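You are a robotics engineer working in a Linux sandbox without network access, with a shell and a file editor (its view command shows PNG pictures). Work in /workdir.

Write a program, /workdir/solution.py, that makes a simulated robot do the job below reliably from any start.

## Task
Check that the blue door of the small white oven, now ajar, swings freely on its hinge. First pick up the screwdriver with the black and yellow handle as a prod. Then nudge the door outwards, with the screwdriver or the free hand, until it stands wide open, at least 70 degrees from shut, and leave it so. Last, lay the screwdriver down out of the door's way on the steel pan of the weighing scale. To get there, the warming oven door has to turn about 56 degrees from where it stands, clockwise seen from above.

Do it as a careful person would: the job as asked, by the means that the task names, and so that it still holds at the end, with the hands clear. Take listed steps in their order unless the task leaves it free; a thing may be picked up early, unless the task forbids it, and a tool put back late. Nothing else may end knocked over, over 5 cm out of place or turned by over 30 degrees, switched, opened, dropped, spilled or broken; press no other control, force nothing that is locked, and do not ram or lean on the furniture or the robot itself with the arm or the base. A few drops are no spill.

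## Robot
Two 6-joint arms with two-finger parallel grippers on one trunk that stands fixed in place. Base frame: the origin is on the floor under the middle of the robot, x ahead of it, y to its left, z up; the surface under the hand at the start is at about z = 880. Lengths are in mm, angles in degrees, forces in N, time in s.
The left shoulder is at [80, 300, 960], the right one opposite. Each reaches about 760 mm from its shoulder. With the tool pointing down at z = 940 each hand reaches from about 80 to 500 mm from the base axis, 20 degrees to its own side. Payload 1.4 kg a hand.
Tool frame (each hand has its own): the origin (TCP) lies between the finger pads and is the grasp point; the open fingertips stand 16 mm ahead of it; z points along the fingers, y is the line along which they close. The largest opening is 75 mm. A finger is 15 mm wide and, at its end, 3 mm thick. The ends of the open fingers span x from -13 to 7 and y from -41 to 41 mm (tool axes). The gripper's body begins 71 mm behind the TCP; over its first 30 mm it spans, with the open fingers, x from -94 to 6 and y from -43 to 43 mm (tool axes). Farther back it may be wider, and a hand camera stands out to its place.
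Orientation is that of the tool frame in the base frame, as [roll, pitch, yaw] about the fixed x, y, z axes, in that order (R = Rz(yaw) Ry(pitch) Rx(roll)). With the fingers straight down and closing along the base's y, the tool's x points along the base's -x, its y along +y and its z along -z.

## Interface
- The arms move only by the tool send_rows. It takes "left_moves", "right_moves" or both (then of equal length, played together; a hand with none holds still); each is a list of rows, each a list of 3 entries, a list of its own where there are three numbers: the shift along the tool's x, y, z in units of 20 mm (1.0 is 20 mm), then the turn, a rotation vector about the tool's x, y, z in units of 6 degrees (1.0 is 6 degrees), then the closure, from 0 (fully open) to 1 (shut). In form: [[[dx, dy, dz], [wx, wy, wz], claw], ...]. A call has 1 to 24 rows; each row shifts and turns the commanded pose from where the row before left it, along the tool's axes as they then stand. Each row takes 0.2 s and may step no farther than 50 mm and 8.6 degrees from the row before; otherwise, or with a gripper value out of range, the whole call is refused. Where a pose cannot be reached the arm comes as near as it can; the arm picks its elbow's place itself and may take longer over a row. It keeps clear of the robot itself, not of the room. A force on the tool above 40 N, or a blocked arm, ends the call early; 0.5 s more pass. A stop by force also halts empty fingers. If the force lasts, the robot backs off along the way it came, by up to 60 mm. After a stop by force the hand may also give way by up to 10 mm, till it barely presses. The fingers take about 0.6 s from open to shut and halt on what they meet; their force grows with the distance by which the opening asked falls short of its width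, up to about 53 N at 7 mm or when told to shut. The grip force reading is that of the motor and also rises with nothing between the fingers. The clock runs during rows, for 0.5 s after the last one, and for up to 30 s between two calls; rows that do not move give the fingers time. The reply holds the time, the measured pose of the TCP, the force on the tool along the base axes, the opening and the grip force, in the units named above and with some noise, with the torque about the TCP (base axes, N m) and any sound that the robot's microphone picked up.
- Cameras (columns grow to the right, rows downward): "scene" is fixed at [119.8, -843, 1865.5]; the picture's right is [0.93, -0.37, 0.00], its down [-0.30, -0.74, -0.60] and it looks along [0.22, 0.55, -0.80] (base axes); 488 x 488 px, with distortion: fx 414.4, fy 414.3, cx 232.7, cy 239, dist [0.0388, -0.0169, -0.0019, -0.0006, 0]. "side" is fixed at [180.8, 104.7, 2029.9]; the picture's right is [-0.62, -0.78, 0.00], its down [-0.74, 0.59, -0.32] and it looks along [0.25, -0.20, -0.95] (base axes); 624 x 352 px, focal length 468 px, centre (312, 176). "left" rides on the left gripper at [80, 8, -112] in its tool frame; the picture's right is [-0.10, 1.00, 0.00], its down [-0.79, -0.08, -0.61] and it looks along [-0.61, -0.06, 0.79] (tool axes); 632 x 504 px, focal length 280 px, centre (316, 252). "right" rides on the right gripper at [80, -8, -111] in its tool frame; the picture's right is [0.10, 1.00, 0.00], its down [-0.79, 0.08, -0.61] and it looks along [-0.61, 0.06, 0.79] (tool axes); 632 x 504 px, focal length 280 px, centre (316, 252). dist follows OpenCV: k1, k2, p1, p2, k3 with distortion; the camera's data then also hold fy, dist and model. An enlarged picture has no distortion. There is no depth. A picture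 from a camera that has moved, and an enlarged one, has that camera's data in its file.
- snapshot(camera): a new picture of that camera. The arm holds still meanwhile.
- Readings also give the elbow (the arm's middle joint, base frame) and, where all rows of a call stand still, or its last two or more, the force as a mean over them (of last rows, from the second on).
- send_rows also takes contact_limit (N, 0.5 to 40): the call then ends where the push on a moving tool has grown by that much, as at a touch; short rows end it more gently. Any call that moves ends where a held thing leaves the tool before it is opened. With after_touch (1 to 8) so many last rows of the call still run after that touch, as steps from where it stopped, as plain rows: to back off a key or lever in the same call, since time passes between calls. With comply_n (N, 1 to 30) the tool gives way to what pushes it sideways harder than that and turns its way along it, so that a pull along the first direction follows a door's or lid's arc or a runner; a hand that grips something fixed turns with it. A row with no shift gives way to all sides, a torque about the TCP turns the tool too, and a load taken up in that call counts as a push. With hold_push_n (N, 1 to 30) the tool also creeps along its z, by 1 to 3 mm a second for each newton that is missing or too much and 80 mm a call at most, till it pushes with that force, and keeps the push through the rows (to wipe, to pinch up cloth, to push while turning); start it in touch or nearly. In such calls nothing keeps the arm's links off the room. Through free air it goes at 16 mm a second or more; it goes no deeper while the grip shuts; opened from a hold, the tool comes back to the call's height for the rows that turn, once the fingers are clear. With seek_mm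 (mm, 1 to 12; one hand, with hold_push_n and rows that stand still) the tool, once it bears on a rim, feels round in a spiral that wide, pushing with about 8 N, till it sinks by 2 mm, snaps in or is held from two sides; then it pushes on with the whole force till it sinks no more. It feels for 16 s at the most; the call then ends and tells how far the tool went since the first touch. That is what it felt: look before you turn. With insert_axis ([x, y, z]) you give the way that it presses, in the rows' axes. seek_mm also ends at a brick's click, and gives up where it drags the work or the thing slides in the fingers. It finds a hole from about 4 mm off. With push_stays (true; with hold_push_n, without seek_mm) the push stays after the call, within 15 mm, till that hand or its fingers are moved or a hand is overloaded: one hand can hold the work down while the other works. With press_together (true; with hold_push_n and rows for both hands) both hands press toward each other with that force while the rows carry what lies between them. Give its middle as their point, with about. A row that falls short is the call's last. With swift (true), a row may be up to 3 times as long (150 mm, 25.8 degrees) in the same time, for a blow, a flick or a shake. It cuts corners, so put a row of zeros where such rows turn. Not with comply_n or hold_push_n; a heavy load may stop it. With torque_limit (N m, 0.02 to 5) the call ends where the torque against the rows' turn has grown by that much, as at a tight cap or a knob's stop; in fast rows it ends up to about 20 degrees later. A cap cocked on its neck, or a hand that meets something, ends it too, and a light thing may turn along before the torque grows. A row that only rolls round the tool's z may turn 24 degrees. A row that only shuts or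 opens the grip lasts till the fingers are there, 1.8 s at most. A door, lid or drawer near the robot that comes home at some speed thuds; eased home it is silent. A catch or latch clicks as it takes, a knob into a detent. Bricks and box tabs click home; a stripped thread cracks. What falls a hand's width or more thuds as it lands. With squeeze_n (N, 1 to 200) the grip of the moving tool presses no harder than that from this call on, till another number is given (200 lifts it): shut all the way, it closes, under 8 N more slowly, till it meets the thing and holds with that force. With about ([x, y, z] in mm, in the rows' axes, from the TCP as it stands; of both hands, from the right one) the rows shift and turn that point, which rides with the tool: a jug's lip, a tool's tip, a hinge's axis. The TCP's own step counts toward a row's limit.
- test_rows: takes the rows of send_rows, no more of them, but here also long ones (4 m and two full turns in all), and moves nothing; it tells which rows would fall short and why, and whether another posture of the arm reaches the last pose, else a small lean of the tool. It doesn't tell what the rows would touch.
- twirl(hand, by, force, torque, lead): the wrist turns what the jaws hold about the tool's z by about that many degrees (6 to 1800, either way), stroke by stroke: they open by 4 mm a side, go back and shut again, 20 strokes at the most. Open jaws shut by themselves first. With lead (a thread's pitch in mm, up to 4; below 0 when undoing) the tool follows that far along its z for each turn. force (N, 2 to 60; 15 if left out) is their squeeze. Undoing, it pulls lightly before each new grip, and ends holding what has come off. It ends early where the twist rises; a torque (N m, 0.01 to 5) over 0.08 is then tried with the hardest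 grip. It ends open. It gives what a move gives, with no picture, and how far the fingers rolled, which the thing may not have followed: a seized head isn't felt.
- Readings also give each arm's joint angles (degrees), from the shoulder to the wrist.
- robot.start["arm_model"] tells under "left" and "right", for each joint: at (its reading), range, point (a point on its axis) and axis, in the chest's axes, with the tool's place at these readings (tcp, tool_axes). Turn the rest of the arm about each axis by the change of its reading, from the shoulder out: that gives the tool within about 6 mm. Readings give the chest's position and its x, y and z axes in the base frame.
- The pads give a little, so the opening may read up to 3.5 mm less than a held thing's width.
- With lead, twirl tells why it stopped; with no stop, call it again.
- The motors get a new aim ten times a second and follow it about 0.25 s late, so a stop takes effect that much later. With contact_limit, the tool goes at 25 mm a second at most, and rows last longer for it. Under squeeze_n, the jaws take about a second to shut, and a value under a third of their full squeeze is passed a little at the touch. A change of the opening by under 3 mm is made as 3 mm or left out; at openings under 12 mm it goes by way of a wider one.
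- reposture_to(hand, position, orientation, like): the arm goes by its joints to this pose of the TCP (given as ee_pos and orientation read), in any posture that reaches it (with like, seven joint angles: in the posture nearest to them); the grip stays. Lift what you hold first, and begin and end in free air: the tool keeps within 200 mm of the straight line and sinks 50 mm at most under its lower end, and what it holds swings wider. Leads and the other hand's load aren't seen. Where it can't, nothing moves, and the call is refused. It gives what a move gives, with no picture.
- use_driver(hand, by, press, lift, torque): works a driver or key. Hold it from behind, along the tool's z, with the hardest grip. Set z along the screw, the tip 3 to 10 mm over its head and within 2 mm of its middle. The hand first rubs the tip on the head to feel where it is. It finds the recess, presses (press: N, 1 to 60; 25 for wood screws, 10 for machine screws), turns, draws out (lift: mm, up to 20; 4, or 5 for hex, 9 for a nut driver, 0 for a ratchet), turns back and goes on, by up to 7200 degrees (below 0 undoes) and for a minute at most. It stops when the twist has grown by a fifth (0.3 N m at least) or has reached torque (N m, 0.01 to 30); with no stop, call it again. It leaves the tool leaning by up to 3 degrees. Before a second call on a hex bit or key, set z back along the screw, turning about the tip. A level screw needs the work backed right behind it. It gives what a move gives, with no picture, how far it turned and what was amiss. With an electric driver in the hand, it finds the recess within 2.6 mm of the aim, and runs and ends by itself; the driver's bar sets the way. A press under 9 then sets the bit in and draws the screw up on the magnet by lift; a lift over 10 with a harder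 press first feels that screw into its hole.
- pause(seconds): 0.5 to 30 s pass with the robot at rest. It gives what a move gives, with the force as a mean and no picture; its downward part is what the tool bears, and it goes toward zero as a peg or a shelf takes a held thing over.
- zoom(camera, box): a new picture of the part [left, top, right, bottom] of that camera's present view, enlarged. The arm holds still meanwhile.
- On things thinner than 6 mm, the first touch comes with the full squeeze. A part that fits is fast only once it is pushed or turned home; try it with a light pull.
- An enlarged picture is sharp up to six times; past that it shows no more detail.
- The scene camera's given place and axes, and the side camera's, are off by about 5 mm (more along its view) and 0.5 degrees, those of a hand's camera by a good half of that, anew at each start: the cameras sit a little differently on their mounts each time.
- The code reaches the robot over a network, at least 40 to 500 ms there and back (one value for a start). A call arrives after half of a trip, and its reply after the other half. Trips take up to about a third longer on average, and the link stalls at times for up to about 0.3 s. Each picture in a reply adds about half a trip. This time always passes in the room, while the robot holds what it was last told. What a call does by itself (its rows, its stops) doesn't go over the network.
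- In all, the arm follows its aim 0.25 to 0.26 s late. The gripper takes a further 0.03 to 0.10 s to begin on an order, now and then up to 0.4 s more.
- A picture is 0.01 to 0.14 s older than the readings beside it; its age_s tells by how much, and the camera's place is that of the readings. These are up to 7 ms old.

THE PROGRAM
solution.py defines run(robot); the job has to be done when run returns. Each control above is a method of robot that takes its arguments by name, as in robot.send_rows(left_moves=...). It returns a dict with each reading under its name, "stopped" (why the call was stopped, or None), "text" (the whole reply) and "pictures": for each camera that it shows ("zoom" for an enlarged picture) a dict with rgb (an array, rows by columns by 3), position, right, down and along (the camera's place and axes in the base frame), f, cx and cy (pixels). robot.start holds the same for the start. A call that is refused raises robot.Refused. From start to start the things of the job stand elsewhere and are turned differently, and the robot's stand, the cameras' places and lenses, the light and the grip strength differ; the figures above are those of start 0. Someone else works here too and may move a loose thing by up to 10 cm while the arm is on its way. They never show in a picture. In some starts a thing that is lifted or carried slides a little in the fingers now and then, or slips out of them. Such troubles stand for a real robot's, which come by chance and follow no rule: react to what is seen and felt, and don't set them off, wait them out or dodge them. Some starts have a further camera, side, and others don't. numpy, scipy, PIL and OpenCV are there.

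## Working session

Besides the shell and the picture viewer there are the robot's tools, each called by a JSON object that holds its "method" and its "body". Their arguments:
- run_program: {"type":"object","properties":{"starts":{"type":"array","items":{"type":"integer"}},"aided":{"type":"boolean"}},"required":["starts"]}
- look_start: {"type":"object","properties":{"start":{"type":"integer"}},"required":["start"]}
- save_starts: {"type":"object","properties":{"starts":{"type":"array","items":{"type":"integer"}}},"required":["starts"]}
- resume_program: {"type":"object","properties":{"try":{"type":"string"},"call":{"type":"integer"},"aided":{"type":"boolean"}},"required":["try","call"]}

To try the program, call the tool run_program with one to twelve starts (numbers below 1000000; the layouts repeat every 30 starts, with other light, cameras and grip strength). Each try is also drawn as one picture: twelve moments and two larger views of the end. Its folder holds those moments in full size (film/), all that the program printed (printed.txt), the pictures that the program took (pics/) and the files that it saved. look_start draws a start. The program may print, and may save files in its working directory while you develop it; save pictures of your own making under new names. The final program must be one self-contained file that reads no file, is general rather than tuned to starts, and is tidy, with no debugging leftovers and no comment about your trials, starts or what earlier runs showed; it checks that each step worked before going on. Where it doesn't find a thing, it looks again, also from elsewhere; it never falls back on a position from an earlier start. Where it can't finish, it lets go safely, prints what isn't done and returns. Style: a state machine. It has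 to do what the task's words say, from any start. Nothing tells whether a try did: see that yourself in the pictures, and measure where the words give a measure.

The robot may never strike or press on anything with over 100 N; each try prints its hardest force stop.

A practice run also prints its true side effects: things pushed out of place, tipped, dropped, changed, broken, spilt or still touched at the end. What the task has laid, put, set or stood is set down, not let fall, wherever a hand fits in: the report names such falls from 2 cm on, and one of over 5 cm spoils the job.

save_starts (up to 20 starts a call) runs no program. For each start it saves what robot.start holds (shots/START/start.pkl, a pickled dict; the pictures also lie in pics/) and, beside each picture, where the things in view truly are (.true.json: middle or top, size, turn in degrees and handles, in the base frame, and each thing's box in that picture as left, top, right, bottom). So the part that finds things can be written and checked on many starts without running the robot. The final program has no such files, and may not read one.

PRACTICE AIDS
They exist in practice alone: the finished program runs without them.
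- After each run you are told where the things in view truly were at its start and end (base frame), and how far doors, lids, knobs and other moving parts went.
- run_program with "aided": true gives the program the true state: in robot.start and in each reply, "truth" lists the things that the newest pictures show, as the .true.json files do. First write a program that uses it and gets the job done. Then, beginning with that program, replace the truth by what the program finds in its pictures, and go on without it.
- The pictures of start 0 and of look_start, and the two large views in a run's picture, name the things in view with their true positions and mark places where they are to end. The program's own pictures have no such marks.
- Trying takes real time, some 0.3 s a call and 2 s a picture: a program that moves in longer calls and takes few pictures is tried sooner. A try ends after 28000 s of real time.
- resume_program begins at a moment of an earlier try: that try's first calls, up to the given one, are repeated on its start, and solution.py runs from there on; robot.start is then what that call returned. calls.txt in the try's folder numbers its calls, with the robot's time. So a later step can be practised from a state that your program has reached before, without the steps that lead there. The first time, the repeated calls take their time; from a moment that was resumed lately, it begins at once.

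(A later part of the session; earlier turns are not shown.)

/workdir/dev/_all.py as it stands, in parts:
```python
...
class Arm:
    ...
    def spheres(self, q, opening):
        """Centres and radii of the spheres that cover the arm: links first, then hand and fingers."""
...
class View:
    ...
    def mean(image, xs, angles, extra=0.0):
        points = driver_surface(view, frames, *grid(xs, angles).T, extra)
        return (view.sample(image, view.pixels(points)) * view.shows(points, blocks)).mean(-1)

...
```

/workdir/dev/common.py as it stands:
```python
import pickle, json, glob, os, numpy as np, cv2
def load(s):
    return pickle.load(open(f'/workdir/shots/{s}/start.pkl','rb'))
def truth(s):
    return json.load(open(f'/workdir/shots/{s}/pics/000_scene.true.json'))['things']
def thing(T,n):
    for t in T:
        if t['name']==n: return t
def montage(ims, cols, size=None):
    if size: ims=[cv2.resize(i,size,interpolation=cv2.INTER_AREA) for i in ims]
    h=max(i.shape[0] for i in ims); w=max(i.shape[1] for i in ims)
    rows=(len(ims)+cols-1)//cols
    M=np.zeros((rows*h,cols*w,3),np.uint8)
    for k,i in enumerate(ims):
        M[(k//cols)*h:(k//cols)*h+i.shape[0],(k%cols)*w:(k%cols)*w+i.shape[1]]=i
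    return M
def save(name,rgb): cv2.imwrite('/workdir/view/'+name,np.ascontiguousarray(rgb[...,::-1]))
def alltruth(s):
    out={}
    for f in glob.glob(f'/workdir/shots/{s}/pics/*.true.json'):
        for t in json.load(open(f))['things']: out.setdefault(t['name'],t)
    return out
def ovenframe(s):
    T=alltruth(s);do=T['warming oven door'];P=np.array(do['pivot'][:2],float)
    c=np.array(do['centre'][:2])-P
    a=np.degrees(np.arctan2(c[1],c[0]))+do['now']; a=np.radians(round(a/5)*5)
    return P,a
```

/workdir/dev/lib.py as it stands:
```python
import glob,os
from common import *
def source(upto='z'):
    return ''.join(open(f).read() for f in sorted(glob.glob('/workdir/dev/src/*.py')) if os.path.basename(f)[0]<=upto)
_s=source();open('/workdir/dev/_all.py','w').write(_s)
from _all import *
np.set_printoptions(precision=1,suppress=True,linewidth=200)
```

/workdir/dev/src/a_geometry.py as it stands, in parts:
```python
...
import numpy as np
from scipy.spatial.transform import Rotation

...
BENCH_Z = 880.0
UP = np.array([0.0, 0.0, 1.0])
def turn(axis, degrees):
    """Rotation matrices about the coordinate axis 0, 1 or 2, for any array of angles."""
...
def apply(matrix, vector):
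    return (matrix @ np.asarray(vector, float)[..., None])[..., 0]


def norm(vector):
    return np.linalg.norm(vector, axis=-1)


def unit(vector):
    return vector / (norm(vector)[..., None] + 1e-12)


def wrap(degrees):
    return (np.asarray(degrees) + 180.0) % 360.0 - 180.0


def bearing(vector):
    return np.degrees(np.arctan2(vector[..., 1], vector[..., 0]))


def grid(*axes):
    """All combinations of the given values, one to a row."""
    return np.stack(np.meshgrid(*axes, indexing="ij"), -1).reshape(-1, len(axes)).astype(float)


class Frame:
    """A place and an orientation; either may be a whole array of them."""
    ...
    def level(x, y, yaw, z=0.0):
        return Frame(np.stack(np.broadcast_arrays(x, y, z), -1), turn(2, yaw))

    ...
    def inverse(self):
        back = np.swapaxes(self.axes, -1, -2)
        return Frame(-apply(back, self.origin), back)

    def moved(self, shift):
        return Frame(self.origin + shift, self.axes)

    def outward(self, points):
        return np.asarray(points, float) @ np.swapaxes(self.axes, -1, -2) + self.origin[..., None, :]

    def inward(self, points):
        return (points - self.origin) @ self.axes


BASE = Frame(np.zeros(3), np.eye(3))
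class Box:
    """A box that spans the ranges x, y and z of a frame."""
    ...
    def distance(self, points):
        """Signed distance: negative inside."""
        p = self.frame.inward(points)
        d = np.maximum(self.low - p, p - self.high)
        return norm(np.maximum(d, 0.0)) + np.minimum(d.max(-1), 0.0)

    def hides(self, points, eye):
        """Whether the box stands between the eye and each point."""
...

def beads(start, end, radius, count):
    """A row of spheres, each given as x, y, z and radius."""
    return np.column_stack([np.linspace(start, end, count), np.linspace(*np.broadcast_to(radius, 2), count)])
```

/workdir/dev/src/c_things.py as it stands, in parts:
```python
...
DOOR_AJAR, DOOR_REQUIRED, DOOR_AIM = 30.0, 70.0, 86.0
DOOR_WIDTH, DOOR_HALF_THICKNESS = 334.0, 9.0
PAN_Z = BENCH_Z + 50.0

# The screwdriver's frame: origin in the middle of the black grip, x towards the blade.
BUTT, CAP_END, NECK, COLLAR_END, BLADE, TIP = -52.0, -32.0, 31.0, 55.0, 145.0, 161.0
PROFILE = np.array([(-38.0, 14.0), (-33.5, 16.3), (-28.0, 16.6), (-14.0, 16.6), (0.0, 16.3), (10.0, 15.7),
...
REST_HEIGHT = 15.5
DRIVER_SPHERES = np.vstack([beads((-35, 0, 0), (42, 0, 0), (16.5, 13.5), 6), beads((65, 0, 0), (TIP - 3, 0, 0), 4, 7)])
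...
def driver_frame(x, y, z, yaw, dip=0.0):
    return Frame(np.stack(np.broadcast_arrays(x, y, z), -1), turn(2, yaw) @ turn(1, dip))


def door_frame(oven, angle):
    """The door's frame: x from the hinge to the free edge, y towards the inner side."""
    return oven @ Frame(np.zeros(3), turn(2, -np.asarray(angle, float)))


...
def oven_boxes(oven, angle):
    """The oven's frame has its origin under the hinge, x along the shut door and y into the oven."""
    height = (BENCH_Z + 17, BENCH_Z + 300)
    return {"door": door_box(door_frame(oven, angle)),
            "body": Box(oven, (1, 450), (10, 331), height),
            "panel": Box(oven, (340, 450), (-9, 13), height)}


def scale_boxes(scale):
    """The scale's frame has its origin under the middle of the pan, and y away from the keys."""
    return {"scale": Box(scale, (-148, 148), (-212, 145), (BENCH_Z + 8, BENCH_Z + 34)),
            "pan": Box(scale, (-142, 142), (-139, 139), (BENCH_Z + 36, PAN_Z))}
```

```bash
cd /workdir/dev; python3 - <<'EOF'
import re
p='src/a_geometry.py';s=open(p).read()
s=s.replace('''    def inward(self, points):
        return (points - self.origin) @ self.axes
''','''    def inward(self, points):
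        return (points - (self.origin if self.origin.ndim == 1 else self.origin[..., None, :])) @ self.axes
''')
s=s.replace('''        p = self.frame.inward(points)
        d = np.maximum(self.low - p, p - self.high)
        return norm(np.maximum(d, 0.0)) + np.minimum(d.max(-1), 0.0)
''','''        p = self.frame.inward(points)
        x, y, z = (np.maximum(self.low[k] - p[..., k], p[..., k] - self.high[k]) for k in range(3))
        outside = np.sqrt(np.maximum(x, 0.0) ** 2 + np.maximum(y, 0.0) ** 2 + np.maximum(z, 0.0) ** 2)
        return outside + np.minimum(np.maximum(np.maximum(x, y), z), 0.0)
''')
s=s.replace('''def beads(start''','''class Rod:
    """A rod with round ends; its ends may be whole arrays of points."""

    def __init__(self, start, end, radius):
        self.start, self.radius = np.asarray(start, float)[..., None, :], radius
        self.way = np.asarray(end, float)[..., None, :] - self.start

    def distance(self, points):
        offset = points - self.start
        along = np.clip(dot(offset, self.way) / dot(self.way, self.way), 0.0, 1.0)
        return norm(offset - along[..., None] * self.way) - self.radius


def beads(start''')
s=s.replace('''def norm(vector):
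    return np.linalg.norm(vector, axis=-1)
''','''def dot(a, b):
    return np.einsum("...i,...i->...", a, b)


def norm(vector):
    return np.sqrt(dot(vector, vector))
''')
s=s.replace('''def grid(*axes):''','''def excess(value):
    return np.maximum(value, 0.0)


def grid(*axes):''')
s=s.replace("np.maximum(x, 0.0) ** 2 + np.maximum(y, 0.0) ** 2 + np.maximum(z, 0.0) ** 2","excess(x) ** 2 + excess(y) ** 2 + excess(z) ** 2")
open(p,'w').write(s)
EOF
cat > src/b_arm.py <<'EOF'
# ------------------------------------------------------------------------------------- the arms

FULL_OPENING = 75.0
SHOULDER_OUT, UPPER_ARM, FOREARM, WRIST = 20.0, 264.0, np.array([245.0, 0.0, 60.0]), 74.0
TCP_FROM_WRIST = np.array([44.0, 0.0, 166.3])
TOOL_AXES = np.array([[0.0, 0.0, 1.0], [0.0, 1.0, 0.0], [-1.0, 0.0, 0.0]])
NEARLY_STRAIGHT_ELBOW, NEARLY_FOLDED_WRIST = 24.0, 10.0
PLATE = Box(BASE, (-78, 162), (-432, 432), (797, 859))
MAST = beads((-40, 0, 880), (-40, 0, 1540), 38, 12)


def finger_spheres(opening):
    """The fingers, in the tool's frame: first their ends, then their roots."""
    half = opening / 2
    ends = np.vstack([beads((2, half + 2, 12), (-2, half + 4, -2), (4, 7), 2),
                      beads((-9, half + 2, 12), (-14, half + 5, -4), (4, 7), 2), [[-5, half + 8, -16, 10]]])
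    roots = np.vstack([beads((-6, half + 13, -33), (-8, half + 19, -50), (12, 15), 2),
                       beads((-24, half + 9, -22), (-42, half + 13, -40), (11, 13), 2),
                       beads((-12, half + 18, -62), (-80, half + 18, -62), 15, 4)])
    return [np.vstack([part, part * [1, -1, 1, 1]]) for part in (ends, roots)]


class Arm:
    """Kinematics and a sphere model of one arm. Joint angles count as on the right arm."""

    UPPER = beads((0, 0, 105), (0, 0, UPPER_ARM), 45, 4)
    FORE = np.vstack([[[25, 0, 45, 45]], beads((70, 0, 60), FOREARM, 38, 5)])
    WRIST_MOTORS = np.vstack([beads((40, 0, 0), (WRIST, 0, 0), 40, 2), [[WRIST, 0, 62, 42]]])
    PALM = np.vstack([np.column_stack([grid((-76, -44, -12), (-27, 0, 27), (-84,)), np.full(9, 22.0)]),
                      beads((-44, 0, -110), (-44, 0, -170), 33, 3), [[-82, 0, -110, 20]]])

    def __init__(self, name, start):
        self.name = name
        self.side = 1.0 if name == "left" else -1.0
        self.foot = np.array([60.0, 300.0 * self.side, 960.0])
        ranges = np.delete(np.array(start["arm_model"][name]["range"], float), 2, 0)
        self.low, self.high = np.sort([self.mirrored(end) for end in ranges.T], 0)
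        self.low[2], self.low[4], self.high[4] = NEARLY_STRAIGHT_ELBOW, NEARLY_FOLDED_WRIST, 180 - NEARLY_FOLDED_WRIST
        camera = self.tool_in(start).inward(np.asarray(start["pictures"][name]["position"]))
        self.camera = np.vstack([beads((0, camera[1], -125), camera * [0.65, 1, 1] - 8 * UP, 10, 3),
                                 [[*(camera + [8, 0, -10]), 21]]])

    def mirrored(self, angles):
        if self.side < 0:
            return np.array(angles, float)
        return np.array([-1, 1, 1, 1, -1, -1]) * angles + np.array([0, 0, 0, 0, 180.0, 0])

    def joints_in(self, reply):
        return self.mirrored(np.delete(np.array(reply[self.name + "_joint angles"], float), 2))

    def tool_in(self, reply):
        axes = Rotation.from_euler("xyz", reply[self.name + "_orientation"], degrees=True).as_matrix()
        return Frame(reply[self.name + "_ee_pos"], axes)

    def links(self, q):
        """Frames of the upper arm, the forearm, the wrist and the tool."""
        plane = turn(2, q[..., 0])
        upper = Frame(self.foot + SHOULDER_OUT * plane[..., 0], plane @ turn(1, q[..., 1]))
        fore = upper @ Frame(UPPER_ARM * UP, turn(1, q[..., 2] - 90.0))
        wrist = fore @ Frame(FOREARM, turn(1, q[..., 3]))
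        hand = turn(2, 90.0 - q[..., 4]) @ turn(0, q[..., 5]) @ TOOL_AXES
        tool = wrist @ Frame(np.array([WRIST, 0.0, 0.0]) + apply(hand, TCP_FROM_WRIST), hand)
        return upper, fore, wrist, tool

    def tool(self, q):
        return self.links(q)[-1]

    def solve(self, tool):
        """Joint angles for tool poses; a pose out of reach gives an elbow beyond its limit."""
        centre = tool.origin - apply(tool.axes, TCP_FROM_WRIST) - self.foot
        q1 = bearing(centre)
        axes = turn(2, -q1) @ tool.axes
        pitch = np.degrees(np.arctan2(-axes[..., 2, 2], axes[..., 0, 2]))
        q5 = 90.0 - np.degrees(np.arcsin(np.clip(axes[..., 1, 2], -1.0, 1.0)))
        rest = turn(2, q5 - 90.0) @ turn(1, -pitch) @ axes @ TOOL_AXES.T
        q6 = np.degrees(np.arctan2(rest[..., 2, 1], rest[..., 1, 1]))
        out = norm(centre[..., :2]) - SHOULDER_OUT - WRIST * np.cos(np.radians(pitch))
        up = centre[..., 2] + WRIST * np.sin(np.radians(pitch))
        span, fore = np.hypot(out, up), norm(FOREARM)
        bend = np.arccos(np.clip((span ** 2 - UPPER_ARM ** 2 - fore ** 2) / (2 * UPPER_ARM * fore), -1, 1))
        q2 = np.degrees(np.arctan2(out, up) - np.arctan2(fore * np.sin(bend), UPPER_ARM + fore * np.cos(bend)))
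        q3 = np.degrees(bend + np.arctan2(FOREARM[2], FOREARM[0]))
        q4 = wrap(pitch - q2 - q3 + 90.0)
        return np.stack([q1, q2, q3, q4, q5, q6], -1)

    def leeway(self, q):
        """How far each joint is from its nearer limit."""
        return np.minimum(q - self.low, self.high - q)

    def parts(self, links, opening):
        """The spheres that cover the arm, part by part, as centres and radii."""
        upper, fore, wrist, tool = links
        ends, roots = finger_spheres(opening)
        parts = {"upper": (upper, self.UPPER), "fore": (fore, self.FORE), "wrist": (wrist, self.WRIST_MOTORS),
                 "camera": (tool, self.camera), "hand": (tool, np.vstack([self.PALM, roots])), "fingers": (tool, ends)}
        return {name: (frame.outward(spheres[:, :3]), spheres[:, 3]) for name, (frame, spheres) in parts.items()}

    def rods(self, links):
        """A coarser model: the column, the upper arm, the forearm, the hand and its camera."""
        upper, fore, wrist, tool = links
        bend, palm, lens = np.moveaxis(tool.outward([(-44, 0, -166), (-40, 0, -45), self.camera[-1, :3]]), -2, 0)
        return [Rod(self.foot - 90 * UP, self.foot, 48.0), Rod(upper.origin, fore.origin, 45.0),
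                Rod(fore.origin + 50 * fore.axes[..., 2], wrist.origin, 42.0), Rod(bend, palm, 75.0), Rod(bend, lens, 25.0)]


EOF
cat > src/f_planning.py <<'EOF'
# ------------------------------------------------------------------------------------- planning

SAFE_GAP, LEAST_GAP = 35.0, 6.0
JOINT_WEIGHTS = np.array([1.0, 1.0, 0.7, 0.6, 0.6, 0.4])
HOVER = 65.0

Grip = namedtuple("Grip", "opening load")
Pick = namedtuple("Pick", "cost arm opening grasp hover")
EMPTY = Grip(FULL_OPENING, None)


class Room:
    """What one arm and its load have to keep clear of. What has not been seen yet counts as taken."""

    def __init__(self, oven, angle, scale, rods):
        self.oven, self.angle, self.scale = oven, angle, scale
        self.shapes = {"plate": PLATE, "mast": Rod(MAST[0, :3], MAST[-1, :3], MAST[0, 3])}
        self.shapes.update((f"rod {i}", rod) for i, rod in enumerate(rods))
        clutter = (BENCH_Z - 200, BENCH_Z + 130)
        if oven is None:
            self.shapes["unseen"] = Box(BASE, (-2000, 2000), (-2000, 2000), (0, clutter[1] - 30))
            return
        self.shapes.update(oven_boxes(oven, angle), **oven_fittings(oven, angle), **bench_boxes(oven))
        if scale is None:
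            self.shapes["unseen"] = Box(oven, (520, 2000), (-320, 430), (clutter[0], PAN_Z))
        else:
            self.shapes.update(scale_boxes(scale), behind=Box(scale, (-120, 900), (150, 600), clutter),
                               beside=Box(scale, (200, 900), (-270, 600), clutter))

    def gaps(self, arm, q, grip, touching=(), angle=None):
        """The free space round each sphere of the arm and its load.

        The fingers' ends and the load may come up to the shapes named in touching. The door may be
        given another angle for each posture.
        """
        links = arm.links(q)
        parts = arm.parts(links, grip.opening)
        if grip.load is not None:
            parts["load"] = (links[-1] @ grip.load).outward(DRIVER_SPHERES[:, :3]), DRIVER_SPHERES[:, 3]
        centres, radii = (np.concatenate(values, axis) for values, axis in zip(zip(*parts.values()), (-2, 0)))
        names = np.repeat(list(parts), [len(part[1]) for part in parts.values()])
        shapes = dict(self.shapes)
        if angle is not None:
            shapes.update(oven_boxes(self.oven, angle), **oven_fittings(self.oven, angle))
        gaps = np.full(centres.shape[:-1], np.inf)
        for name, shape in shapes.items():
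            exempt = np.isin(names, ("fingers", "load")) * (name in touching)
            gaps = np.minimum(gaps, shape.distance(centres) + 1e3 * exempt)
        for rod, first in zip(arm.rods(links), ("wrist", "camera", "load")):
            if first in parts:
                beyond = np.argmax(names == first)
                gaps[..., beyond:] = np.minimum(gaps[..., beyond:], rod.distance(centres[..., beyond:, :]))
        return gaps - radii

    def faults(self, arm, q, grip, touching=(), angle=None):
        """What is wrong with each posture, as a list of numbers that are zero where all is well."""
        gaps = self.gaps(arm, q, grip, touching, angle)
        crowded = excess(SAFE_GAP - gaps) / SAFE_GAP + excess(12.0 - gaps) / 4.0
        strained = excess(12.0 - arm.leeway(q)) / 16.0 + excess(5.0 - arm.leeway(q))
        return np.concatenate([crowded, strained], -1)

    def drop_faults(self, arm, q, grip):
        """A load is carried low and over the free part of the bench."""
        x, y, z = np.moveaxis(self.oven.inward((arm.tool(q) @ grip.load).origin), -1, 0)
        return np.stack([excess(BENCH_FRONT + 60.0 - y) / 50.0, excess(y + 40.0) / 150.0, excess(z - PAN_Z - 20.0) / 120.0], -1)


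def squares(values):
    return dot(values, values)


def path_cost(path, faults, stiffness):
    return squares(faults(path)).sum(-1) + stiffness * squares(np.diff(path, axis=-2) * JOINT_WEIGHTS).sum(-1)


def refine(path, faults, stiffness, free):
    """Bends the free part of a path in joint space until it is short and has few faults."""
    count = len(path)
    steps = np.kron(np.diff(np.eye(count), axis=0), np.diag(JOINT_WEIGHTS))
    spring = stiffness * steps.T @ steps
    free = np.arange(6 * count).reshape(count, 6)[free].ravel()
    cost, damping = path_cost(path, faults, stiffness), 0.003
    for _ in range(30):
        values = faults(path + np.vstack([np.zeros(6), 0.05 * np.eye(6)])[:, None])
        slopes = np.moveaxis(values[1:] - values[0], 0, 1) / 0.05
        curvature = (spring + block_diag(*(slopes @ np.swapaxes(slopes, 1, 2))))[np.ix_(free, free)]
        gradient = (spring @ path.ravel() + apply(slopes, values[0]).ravel())[free]
        dampings = damping * np.array([0.2, 1.0, 5.0, 25.0, 125.0])
        trials = np.tile(path.ravel(), (len(dampings), 1))
        trials[:, free] -= [np.linalg.solve(curvature + d * np.eye(len(free)), gradient) for d in dampings]
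        costs = path_cost(trials.reshape(-1, count, 6), faults, stiffness)
        best = np.argmin(costs)
        gain = cost - costs[best]
        if gain > 0:
            path, cost = trials[best].reshape(count, 6), costs[best]
        damping = dampings[best]
        if gain < 0.002 * cost and best < len(dampings) - 1:
            break
    return path, cost


def resample(path, places):
    """The postures at these places along a path, where its own postures are at 0, 1, 2 and so on."""
    return np.column_stack([np.interp(places, np.arange(len(path)), joint) for joint in path.T])


def subdivide(path, times):
    return resample(path, np.linspace(0, len(path) - 1, times * (len(path) - 1) + 1))


def plan_transit(room, arm, start, goal, grip):
    """Paths in joint space through free air, best first."""
    def faults(q):
        found = room.faults(arm, q, grip)
        return found if grip.load is None else np.concatenate([found, room.drop_faults(arm, q, grip)], -1)

    count = int(np.clip(np.abs(goal - start).max() / 6.0, 8, 20))
    bulge = np.sin(np.linspace(0.0, np.pi, count))[:, None]
    detours = np.random.default_rng(0).normal(size=(120, 1, 6)) * np.linspace(0.0, 35.0, 120)[:, None, None]
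    seeds = np.linspace(start, goal, count) + bulge * detours
    stiffness = count / 1500.0
    order = np.argsort(path_cost(seeds, faults, stiffness))
    ends = np.array([start, goal])
    least_gap = np.minimum(LEAST_GAP, room.gaps(arm, ends, grip).min(0) - 3.0)
    least_leeway = np.minimum(2.0, arm.leeway(ends).min(0) - 0.5)
    for batch in np.split(order[:9], 3):
        for path, _ in sorted((refine(seeds[i], faults, stiffness, slice(1, -1)) for i in batch), key=lambda r: r[1]):
            dense = subdivide(path, 6)
            if (room.gaps(arm, dense, grip) > least_gap).all() and (arm.leeway(dense) > least_leeway).all():
                yield path


def tip_at_door(room, arm, q, grip):
    """Where the blade is: the door angle at which it touches, its distance from the hinge, its height and its way."""
    driver = room.oven.inverse() @ arm.tool(q) @ grip.load
    tip = driver.origin + TIP * driver.axes[..., 0]
    radius = norm(tip[..., :2])
    angle = np.degrees(np.arcsin(DOOR_HALF_THICKNESS / np.maximum(radius, 50.0))) - bearing(tip)
    return angle, radius, tip[..., 2], apply(turn(2, angle), driver.axes[..., 0])


def plan_prod(room, arm, grip):
    """A path on which the blade comes up to the door's inner face and pushes it open, with its cost."""
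    angles = np.linspace(room.angle - 9.0, DOOR_AIM, 9)

    def faults(q, wanted=angles):
        angle, radius, height, way = tip_at_door(room, arm, q, grip)
        astray = [(angle - wanted) / 1.5, excess(np.abs(radius - 270.0) - 25.0) / 4.0, (radius - 270.0) / 120.0,
                  excess(BENCH_Z + 65.0 - height) / 4.0, excess(height - BENCH_Z - 250.0) / 4.0,
                  excess(0.8 + way[..., 1]) * 2.0 + excess(0.45 + way[..., 1]) * 10.0]
        crowded = room.faults(arm, q, grip, ("door", "handle"), np.maximum(angle, room.angle))
        return np.concatenate([np.stack(astray, -1), crowded, 0.6 * room.drop_faults(arm, q, grip)], -1)

    heading, dip, roll = grid(range(150, 241, 22), (-25, 0, 25), range(0, 360, 15)).T
    axes = (room.oven.axes @ turn(2, heading) @ turn(1, dip) @ turn(0, roll))[:, None]
    tips = door_frame(room.oven, angles).outward([[270.0, DOOR_HALF_THICKNESS, BENCH_Z + 110.0]])[:, 0]
    seeds = arm.solve(Frame(tips - TIP * axes[..., 0], axes) @ grip.load.inverse())
    seeds = seeds[np.argsort(squares(excess(-arm.leeway(seeds))).sum(-1), kind="stable")[:150]]
    seeds = np.clip(seeds, arm.low + 5.0, arm.high - 5.0)
    order = np.argsort(path_cost(seeds[:, ::4], lambda q: faults(q, angles[::4]), 0.0005))
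    path, cost = min((refine(seeds[i], faults, 0.002, slice(None)) for i in order[:2]), key=lambda r: r[1])
    dense = subdivide(path, 3)
    angle, radius, _, _ = tip_at_door(room, arm, dense, grip)
    clear = room.gaps(arm, dense, grip, ("door", "handle"), np.maximum(angle, room.angle)).min() > LEAST_GAP
    if clear and angle[-1] > DOOR_REQUIRED + 7.0 and radius.max() < DOOR_WIDTH - 25.0 and arm.leeway(dense).min() > 2.0:
        return path, cost
    return None, np.inf


def approach_costs(room, arm, low, high, grip, touching):
    """Costs of the straight ways between the tool poses low and high; infinite where there is none."""
    q = np.stack([arm.solve(Frame(low.origin + share * (high.origin - low.origin), low.axes)) for share in (0, 0.4, 1)], 1)
    costs = np.full(len(q), np.inf)
    able = np.flatnonzero(arm.leeway(q).min((1, 2)) > 3.0)
    clear = room.gaps(arm, q[able], grip, touching).min((1, 2), initial=np.inf) > 2.0
    costs[able[clear]] = squares(room.faults(arm, q[able[clear]], grip, touching)).mean(-1)
    return costs


def grasp_poses(side, pitch, roll, x, opening):
    """Tool poses in the frame of the lying screwdriver, with the fingertips just above what it lies on.

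    The hand leans by pitch towards the butt and by roll to the side; side says which way round it is.
    """
    axes = turn(0, roll) @ turn(1, 180.0 - pitch) @ turn(2, side)
    tips = Frame(np.zeros(3), axes).outward(grid((-13, 7), (-opening / 2 - 3, opening / 2 + 3), (16,)))
    raised = (2.0 - REST_HEIGHT - tips[..., 2].min(-1)) / np.cos(np.radians(roll))
    return Frame(np.stack([x, 0 * x, 0 * x], -1) + raised[..., None] * turn(0, roll)[..., 2], axes)


def backed_off(tool, distance):
    """The tool drawn back from a grasp, half along its fingers and half upwards."""
    return tool.moved(distance * unit(UP - tool.axes[..., 2]))


def list_picks(room, arm, driver, places):
    """Ways to take the screwdriver at one of these places along it: the best for each side and pitch."""
    picks = {}
    choices = grid((0, 180), range(-50, 51, 10), (0, -8, 8, -16, 16), places)
    for opening in (62.0, 48.0):
        grasps = grasp_poses(*choices.T, opening)
        tools = driver @ grasps
        hovers = backed_off(tools, HOVER)
        costs = approach_costs(room, arm, tools, hovers, Grip(opening, None), ("bench", "pan", "scale"))
        costs += (choices[:, 2] / 9.0) ** 2 + (choices[:, 3] / 16.0) ** 2 + (choices[:, 1] / 45.0) ** 2 + (62.0 - opening) / 14.0
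        for i in np.flatnonzero(np.isfinite(costs)):
            kind = tuple(choices[i, :2])
            if kind not in picks or costs[i] < picks[kind].cost:
                picks[kind] = Pick(costs[i], arm, opening, grasps[i], hovers[i])
    return sorted(picks.values(), key=lambda pick: pick.cost)


def plan_laying(room, arm, grip, lying, penalties=0.0):
    """The best of the poses in which the screwdriver could be laid: the tool's pose there, and the cost."""
    tools = lying @ grip.load.inverse()
    opened = Grip(grip.opening + 24.0, None)
    surfaces = ("bench", "pan", "scale")
    costs = (approach_costs(room, arm, tools, tools.moved(HOVER * 0.7 * UP), grip, surfaces) + penalties
             + approach_costs(room, arm, tools, backed_off(tools, HOVER), opened, surfaces))
    return tools[np.argmin(costs)], costs.min()


def on_pan(scale):
    """Poses of the screwdriver lying well inside the pan, with a penalty for lying off its middle."""
    x, y, yaw = grid(range(-60, 61, 30), range(-60, 61, 30), range(0, 360, 15)).T
    lying = Frame.level(x, y, yaw, PAN_Z + REST_HEIGHT)
    inside = np.abs(lying.outward([[BUTT, 0, 0], [TIP, 0, 0]])[..., :2]).max((1, 2)) < 125.0
    middle = lying.outward([[30.0, 0, 0]])[:, 0, :2]
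    return scale @ lying[inside], squares(middle[inside] / 50.0)
EOF
python3 - <<'EOF'
p='/workdir/dev/src/c_things.py';s=open(p).read()
s=s.replace('''def scale_boxes(scale):''','''def oven_fittings(oven, angle):
    return {"handle": Box(door_frame(oven, angle), (290, 318), (-58, 0), (BENCH_Z + 85, BENCH_Z + 225)),
            "dial": Box(oven, (372, 418), (-35, 0), (BENCH_Z + 82, BENCH_Z + 128)),
            "brackets": Box(oven, (440, 474), (22, 320), (BENCH_Z, BENCH_Z + 30))}


def bench_boxes(oven):
    return {"bench": Box(oven, (-20, 2000), (BENCH_FRONT, 430), (0, BENCH_Z)),
            "back wall": Box(oven, (-900, 2000), (430, 900), (0, 3000)),
            "side wall": Box(oven, (-900, -200), (-2000, 900), (0, 3000))}


def scale_boxes(scale):''')
s=s.replace("PAN_Z = BENCH_Z + 50.0\n","PAN_Z = BENCH_Z + 50.0\nBENCH_FRONT = -270.0\n")
s=s.replace("BUTT, CAP_END, NECK, COLLAR_END, BLADE, TIP = -52.0,","BUTT, CAP_END, NECK, COLLAR_END, BLADE, TIP = -52.0,")
open(p,'w').write(s)
p='/workdir/dev/src/a_geometry.py';s=open(p).read()
s=s.replace("from scipy.spatial","from scipy.linalg import block_diag\nfrom scipy.spatial")
open(p,'w').write(s)
EOF
cat > t_plan.py <<'EOF'
from lib import *
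import time,sys
def world(s):
    d=load(s);P,a=ovenframe(s);T=alltruth(s);F=Frame.level(P[0],P[1],np.degrees(a))
    sd=T['flat screwdriver'];pan=T['parts scale pan'];S=Frame.level(*pan['top'][:2],pan['yaw']+90)
    D=driver_frame(*sd['centre'],sd['yaw'])@Frame((-55,0,0.5),np.eye(3))
    return d,F,S,D
if __name__=='__main__':
  for s in ([int(x) for x in sys.argv[1:]] or range(30)):
    d,F,S,D=world(s);R=Arm('right',d);L=Arm('left',d)
    ql=L.joints_in(d) if s!=5 else np.array([60,0,85,80,90,0.])
    room=Room(F,30.,S,L.rods(L.links(ql)))
    t0=time.time();picks=list_picks(room,R,D,(-12,0,12,38));t1=time.time();print('== start',s,len(picks),'%.1fs'%(t1-t0))
    for pk in picks[:7]:
        t0=time.time();grip=Grip(32.,pk.grasp.inverse());path,c=plan_prod(room,R,grip);t1=time.time()
        tool,cl=plan_laying(room,R,grip,*on_pan(S));t2=time.time()
        g=pk.grasp;side='A' if g.axes[0,0]<0 else 'B'
        print('  ',side,'pitch %3.0f roll %3.0f x %3.0f op %2.0f pick %.1f prod %.1f lay %.1f'%(np.degrees(np.arcsin(g.axes[0,2])),np.degrees(np.arcsin(abs(g.axes[2,1]))),g.origin[0],pk.opening,pk.cost,c,cl),'%.1f %.1f'%(t1-t0,t2-t1),R.solve(D@g).round(),'' if path is None else (path[0].round(),path[-1].round(),tip_at_door(room,R,path,grip)[0][-1].round()))
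EOF
python3 t_plan.py 0 5 14 16 21
```

```text
== start 0 16 0.1s
   A pitch -20 roll   0 x   0 op 62 pick 0.6 prod 2.2 lay 0.3 0.3 0.0 [-22.  37.  80.  64.  70.  90.] (array([  9.,  18., 106.,  -8., 146., -63.]), array([ 32.,  51.,  72., -13., 135., -63.]), np.float64(86.0))
   B pitch   0 roll   8 x   0 op 62 pick 0.8 prod 2.8 lay 0.1 0.3 0.0 [ -2.  33.  79.  60.  93. -70.] (array([ -1.,   3., 129., -31., 126.,  71.]), array([ 34.,  32.,  94., -12., 153.,  87.]), np.float64(86.0))
   A pitch -30 roll   0 x   0 op 62 pick 0.9 prod 7.1 lay 0.8 0.2 0.0 [-25.  38.  81.  62.  60.  86.] (array([   9.,   30.,  110.,  -57.,  160., -103.]), array([  33.,   65.,   56.,  -27.,  158., -105.]), np.float64(86.0))
   B pitch -10 roll   8 x   0 op 62 pick 0.9 prod 2.8 lay 0.1 0.4 0.0 [ -6.  30.  83.  56.  83. -74.] (array([  3.,   6., 130., -40., 139.,  68.]), array([ 34.,  35.,  91., -14., 157.,  85.]), np.float64(86.0))
   A pitch  10 roll   8 x   0 op 62 pick 0.9 prod 2.2 lay 0.1 0.3 0.0 [-10.  30.  84.  61. 101. 102.] (array([   4.,   16.,  135.,  -64.,  118., -106.]), array([  37.,   46.,   95.,  -48.,  142., -106.]), np.float64(86.0))
   B pitch -20 roll   8 x   0 op 62 pick 1.1 prod inf lay 0.1 0.2 0.0 [-10.  28.  87.  53.  72. -78.] 
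   A pitch -10 roll   8 x   0 op 62 pick 1.1 prod 1.2 lay 0.1 0.2 0.0 [-18.  28.  89.  54.  81.  94.] (array([  6.,  21., 111.,   5., 128., -54.]), array([ 30.,  43.,  77.,  -1., 121., -53.]), np.float64(86.0))
== start 5 0 0.0s
== start 14 11 0.0s
   A pitch  10 roll   0 x   0 op 62 pick 0.1 prod 1.5 lay 0.4 0.1 0.0 [12. 36. 75. 63. 98. 49.] (array([ 11.,  28., 107., -13., 121., -63.]), array([ 32.,  58.,  60., -12., 115., -54.]), np.float64(86.0))
   A pitch  20 roll   0 x   0 op 62 pick 0.2 prod 2.3 lay 0.1 0.3 0.0 [ 15.  30.  85.  53. 106.  50.] (array([   9.,   28.,  119.,  -63.,  111., -107.]), array([  36.,   61.,   68.,  -39.,  130., -106.]), np.float64(86.0))
   A pitch  30 roll   0 x   0 op 62 pick 0.4 prod 2.2 lay 0.1 0.4 0.0 [ 19.  25.  94.  43. 114.  52.] (array([   6.,   22.,  122.,  -55.,   99., -106.]), array([  34.,   54.,   77.,  -36.,  118., -105.]), np.float64(86.0))
   A pitch  40 roll   0 x   0 op 62 pick 0.8 prod 2.9 lay 0.1 0.3 0.0 [ 22.  21. 102.  33. 123.  52.] (array([   4.,   16.,  112.,  -22.,   91., -106.]), array([ 33.,  49.,  67.,  -7., 114., -99.]), np.float64(86.0))
   A pitch   0 roll   8 x   0 op 62 pick 0.8 prod 2.1 lay 0.7 0.2 0.0 [ 7. 37. 73. 64. 84. 44.] (array([  15.,   41.,  106.,  -77.,  137., -105.]), array([  35.,   75.,   51.,  -48.,  131., -106.]), np.float64(86.0))
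   A pitch  50 roll   0 x   0 op 62 pick 1.2 prod 2.7 lay 0.3 0.4 0.0 [ 25.  19. 110.  22. 133.  51.] (array([  1.,  16.,  98.,   6.,  81., -99.]), array([ 30.,  49.,  57.,  13., 100., -84.]), np.float64(86.0))
   A pitch -10 roll  16 x   0 op 62 pick 3.3 prod 2.3 lay 0.2 0.2 0.0 [ 2. 40. 71. 67. 71. 38.] (array([  16.,   43.,  102.,  -76.,  149., -104.]), array([  34.,   80.,   39.,  -38.,  133., -101.]), np.float64(86.0))
== start 16 6 0.0s
   A pitch -20 roll   0 x  38 op 62 pick 6.8 prod inf lay 1.6 0.1 0.0 [-24.  46.  65.  64.  71. 108.] 
   A pitch -10 roll   8 x  38 op 62 pick 7.0 prod 6.0 lay 0.9 0.1 0.0 [-20.  40.  71.  58.  84. 111.] (array([ 12.,  29., 104., -13., 130., -49.]), array([ 34.,  63.,  59., -25., 125., -68.]), np.float64(86.0))
   A pitch -30 roll   0 x  38 op 62 pick 7.2 prod inf lay 1.1 0.2 0.0 [-26.  44.  72.  56.  61. 107.] 
   A pitch -40 roll   0 x  38 op 62 pick 17.4 prod inf lay 14.0 0.2 0.0 [-29.  44.  78.  49.  51. 106.] 
   A pitch   0 roll   8 x  38 op 62 pick 17.8 prod 2.7 lay 4.4 0.2 0.0 [-16.  44.  62.  67.  93. 114.] (array([  13.,   35.,  115.,  -76.,  133., -104.]), array([  37.,   67.,   64.,  -48.,  137., -101.]), np.float64(86.0))
   B pitch -30 roll  16 x  38 op 48 pick 23.6 prod inf lay 0.1 0.2 0.0 [-15.  32.  84.  37.  70. -63.] 
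== start 21 3 0.0s
   B pitch -50 roll   8 x   0 op 48 pick 4.0 prod inf lay 0.3 0.3 0.0 [ 7. 41. 80.  9. 91. -9.] 
   B pitch -40 roll   8 x  12 op 48 pick 4.3 prod inf lay 0.1 0.3 0.0 [ 7. 45. 66. 28. 93. -9.] 
   B pitch -30 roll   8 x  38 op 48 pick 8.6 prod inf lay 0.1 0.2 0.0 [ 8. 48. 57. 45. 95. -8.] 
```

```bash
cd /workdir; grep -rh -i "short\|reach" runs/*/printed.txt | cut -c1-330 | head -20; cat runs/004_start0/calls.txt | head -20; sed -n 50,120p solution.py
```

```text
right hand out of reach, approached as far as the arm can: row 1 (row 1: the arm would meet the robot's body; short by 30.0 mm and 0.0 degrees)
{'stopped': None, 'text': "right hand would fall short: row 1 (row 1: the arm would meet the robot's body; short by 101.0 mm and 0.0 degrees; another posture of the arm reaches the last pose)", 'right hand would fall short': "row 1 (row 1: the arm would meet the robot's body; short by 101.0 mm and 0.0 degrees; another posture of
[20, 0, 20] right hand would fall short: row 1 (row 1: the arm would meet the robot's body; short by 26.0 mm and 0.0 degrees; another posture of the arm reaches the last pose)
[20, 0, 60] right hand would fall short: row 1 (row 1: the arm would meet the robot's body; short by 62.0 mm and 0.0 degrees; another posture of the arm reaches the last pose)
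[10, 0, 60] right hand would fall short: row 1 (row 1: the arm would meet the robot's body; short by 60.0 mm and 0.0 degrees; another posture of the arm reaches the last pose)
[40, 0, 100] right hand would fall short: row 1 (row 1: the arm would meet the robot's body; short by 107.0 mm and 0.0 degrees; another posture of the arm reaches the last pose)
[0, 30, 60] right hand would fall short: row 1 (row 1: the arm would meet the robot's body; short by 68.0 mm and 0.0 degrees; no clear posture reaches the last pose from here; it does with the tool turned by [5.0, 13.0, 5.0] degrees about the base axes)
[0, -30, 60] right hand would fall short: row 1 (row 1: the arm would meet the robot's body; short by 65.0 mm and 0.0 degrees; another posture of the arm reaches the last pose)
-20 right hand would fall short: row 1 (row 1: the arm would meet the robot's body; short by 29.0 mm and 12.0 degrees; no clear posture reaches the last pose from here; it does with the tool turned by [3.0, 13.0, 6.0] degrees about the base axes)
20 right hand would fall short: row 1 (row 1: the arm would meet the robot's body; short by 50.0 mm and 20.0 degrees; another posture of the arm reaches the last pose)
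1 1.2 s send_rows
2 4.1 s send_rows
3 4.3 s snapshot
4 6.6 s send_rows
5 6.8 s snapshot
6 7.0 s zoom
7 7.3 s zoom
8 10.8 s send_rows
9 11.0 s snapshot
10 11.2 s zoom
11 11.5 s zoom
12 13.2 s send_rows
13 13.4 s snapshot
14 14.7 s send_rows
15 18.4 s send_rows
16 21.1 s send_rows
17 21.2 s snapshot
18 23.8 s send_rows
19 23.9 s snapshot
20 24.2 s zoom
def test(a,p,R):
    rv=Ro.from_matrix(a.R.T@R).as_rotvec(degrees=True)
    return a.robot.test_rows(right_moves=[[list(map(float,a.R.T@(np.array(p)-a.p)/20)),list(map(float,rv/6)),0]])
def run(robot):
    a=Arm(robot);S=robot.start['pictures']
    if a.p[2]<900:
        r=test(a,a.p+[0,0,100],a.R);print(r)
        for d in [[20,0,20],[20,0,60],[10,0,60],[40,0,100],[0,30,60],[0,-30,60]]:
            print(d,test(a,a.p+d,a.R)['text'])
        for t in [-20,20]:
            print(t,test(a,a.p+[0,0,50],ry(t)@a.R)['text'])
        return
    a.go(a.p+[0,0,100],a.R)
    a.go([330,-330,1080],tool(0,30));a.snap('right','look1')
    a.go([400,-300,1030],tool(0,0));a.snap('right','look2')
    u=proj(S['scene'],[350,-300,1100]);a.zoom('scene',[u[0]-70,u[1]-70,u[0]+70,u[1]+70],'hand')
    u=proj(S['side'],[350,-300,1100]);a.zoom('side',[u[0]-60,u[1]-60,u[0]+60,u[1]+60],'hand')
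    a.go([430,-330,1030],tool(0,0,70));a.snap('right','look3')
    u=proj(S['scene'],[430,-330,1100]);a.zoom('scene',[u[0]-70,u[1]-70,u[0]+70,u[1]+70],'hand')
    u=proj(S['side'],[430,-330,1100]);a.zoom('side',[u[0]-60,u[1]-60,u[0]+60,u[1]+60],'hand')
    a.go([460,-350,960],tool(0,0,70));a.snap('right','look4')
    a.go([460,-350,960],tool(0,0,70))
    a.go([430,-300,1050],tool(0,20,0))
    a.go([400,-100,1050],tool(25,60,0));a.snap('right','look5')
    a.go([520,50,1000],tool(35,80,0));a.snap('right','look6')
    u=proj(S['scene'],[450,0,1040]);a.zoom('scene',[u[0]-60,u[1]-60,u[0]+60,u[1]+60],'hand')
    u=proj(S['side'],[450,0,1040]);a.zoom('side',[u[0]-60,u[1]-60,u[0]+60,u[1]+60],'hand')
    a.dump()
```

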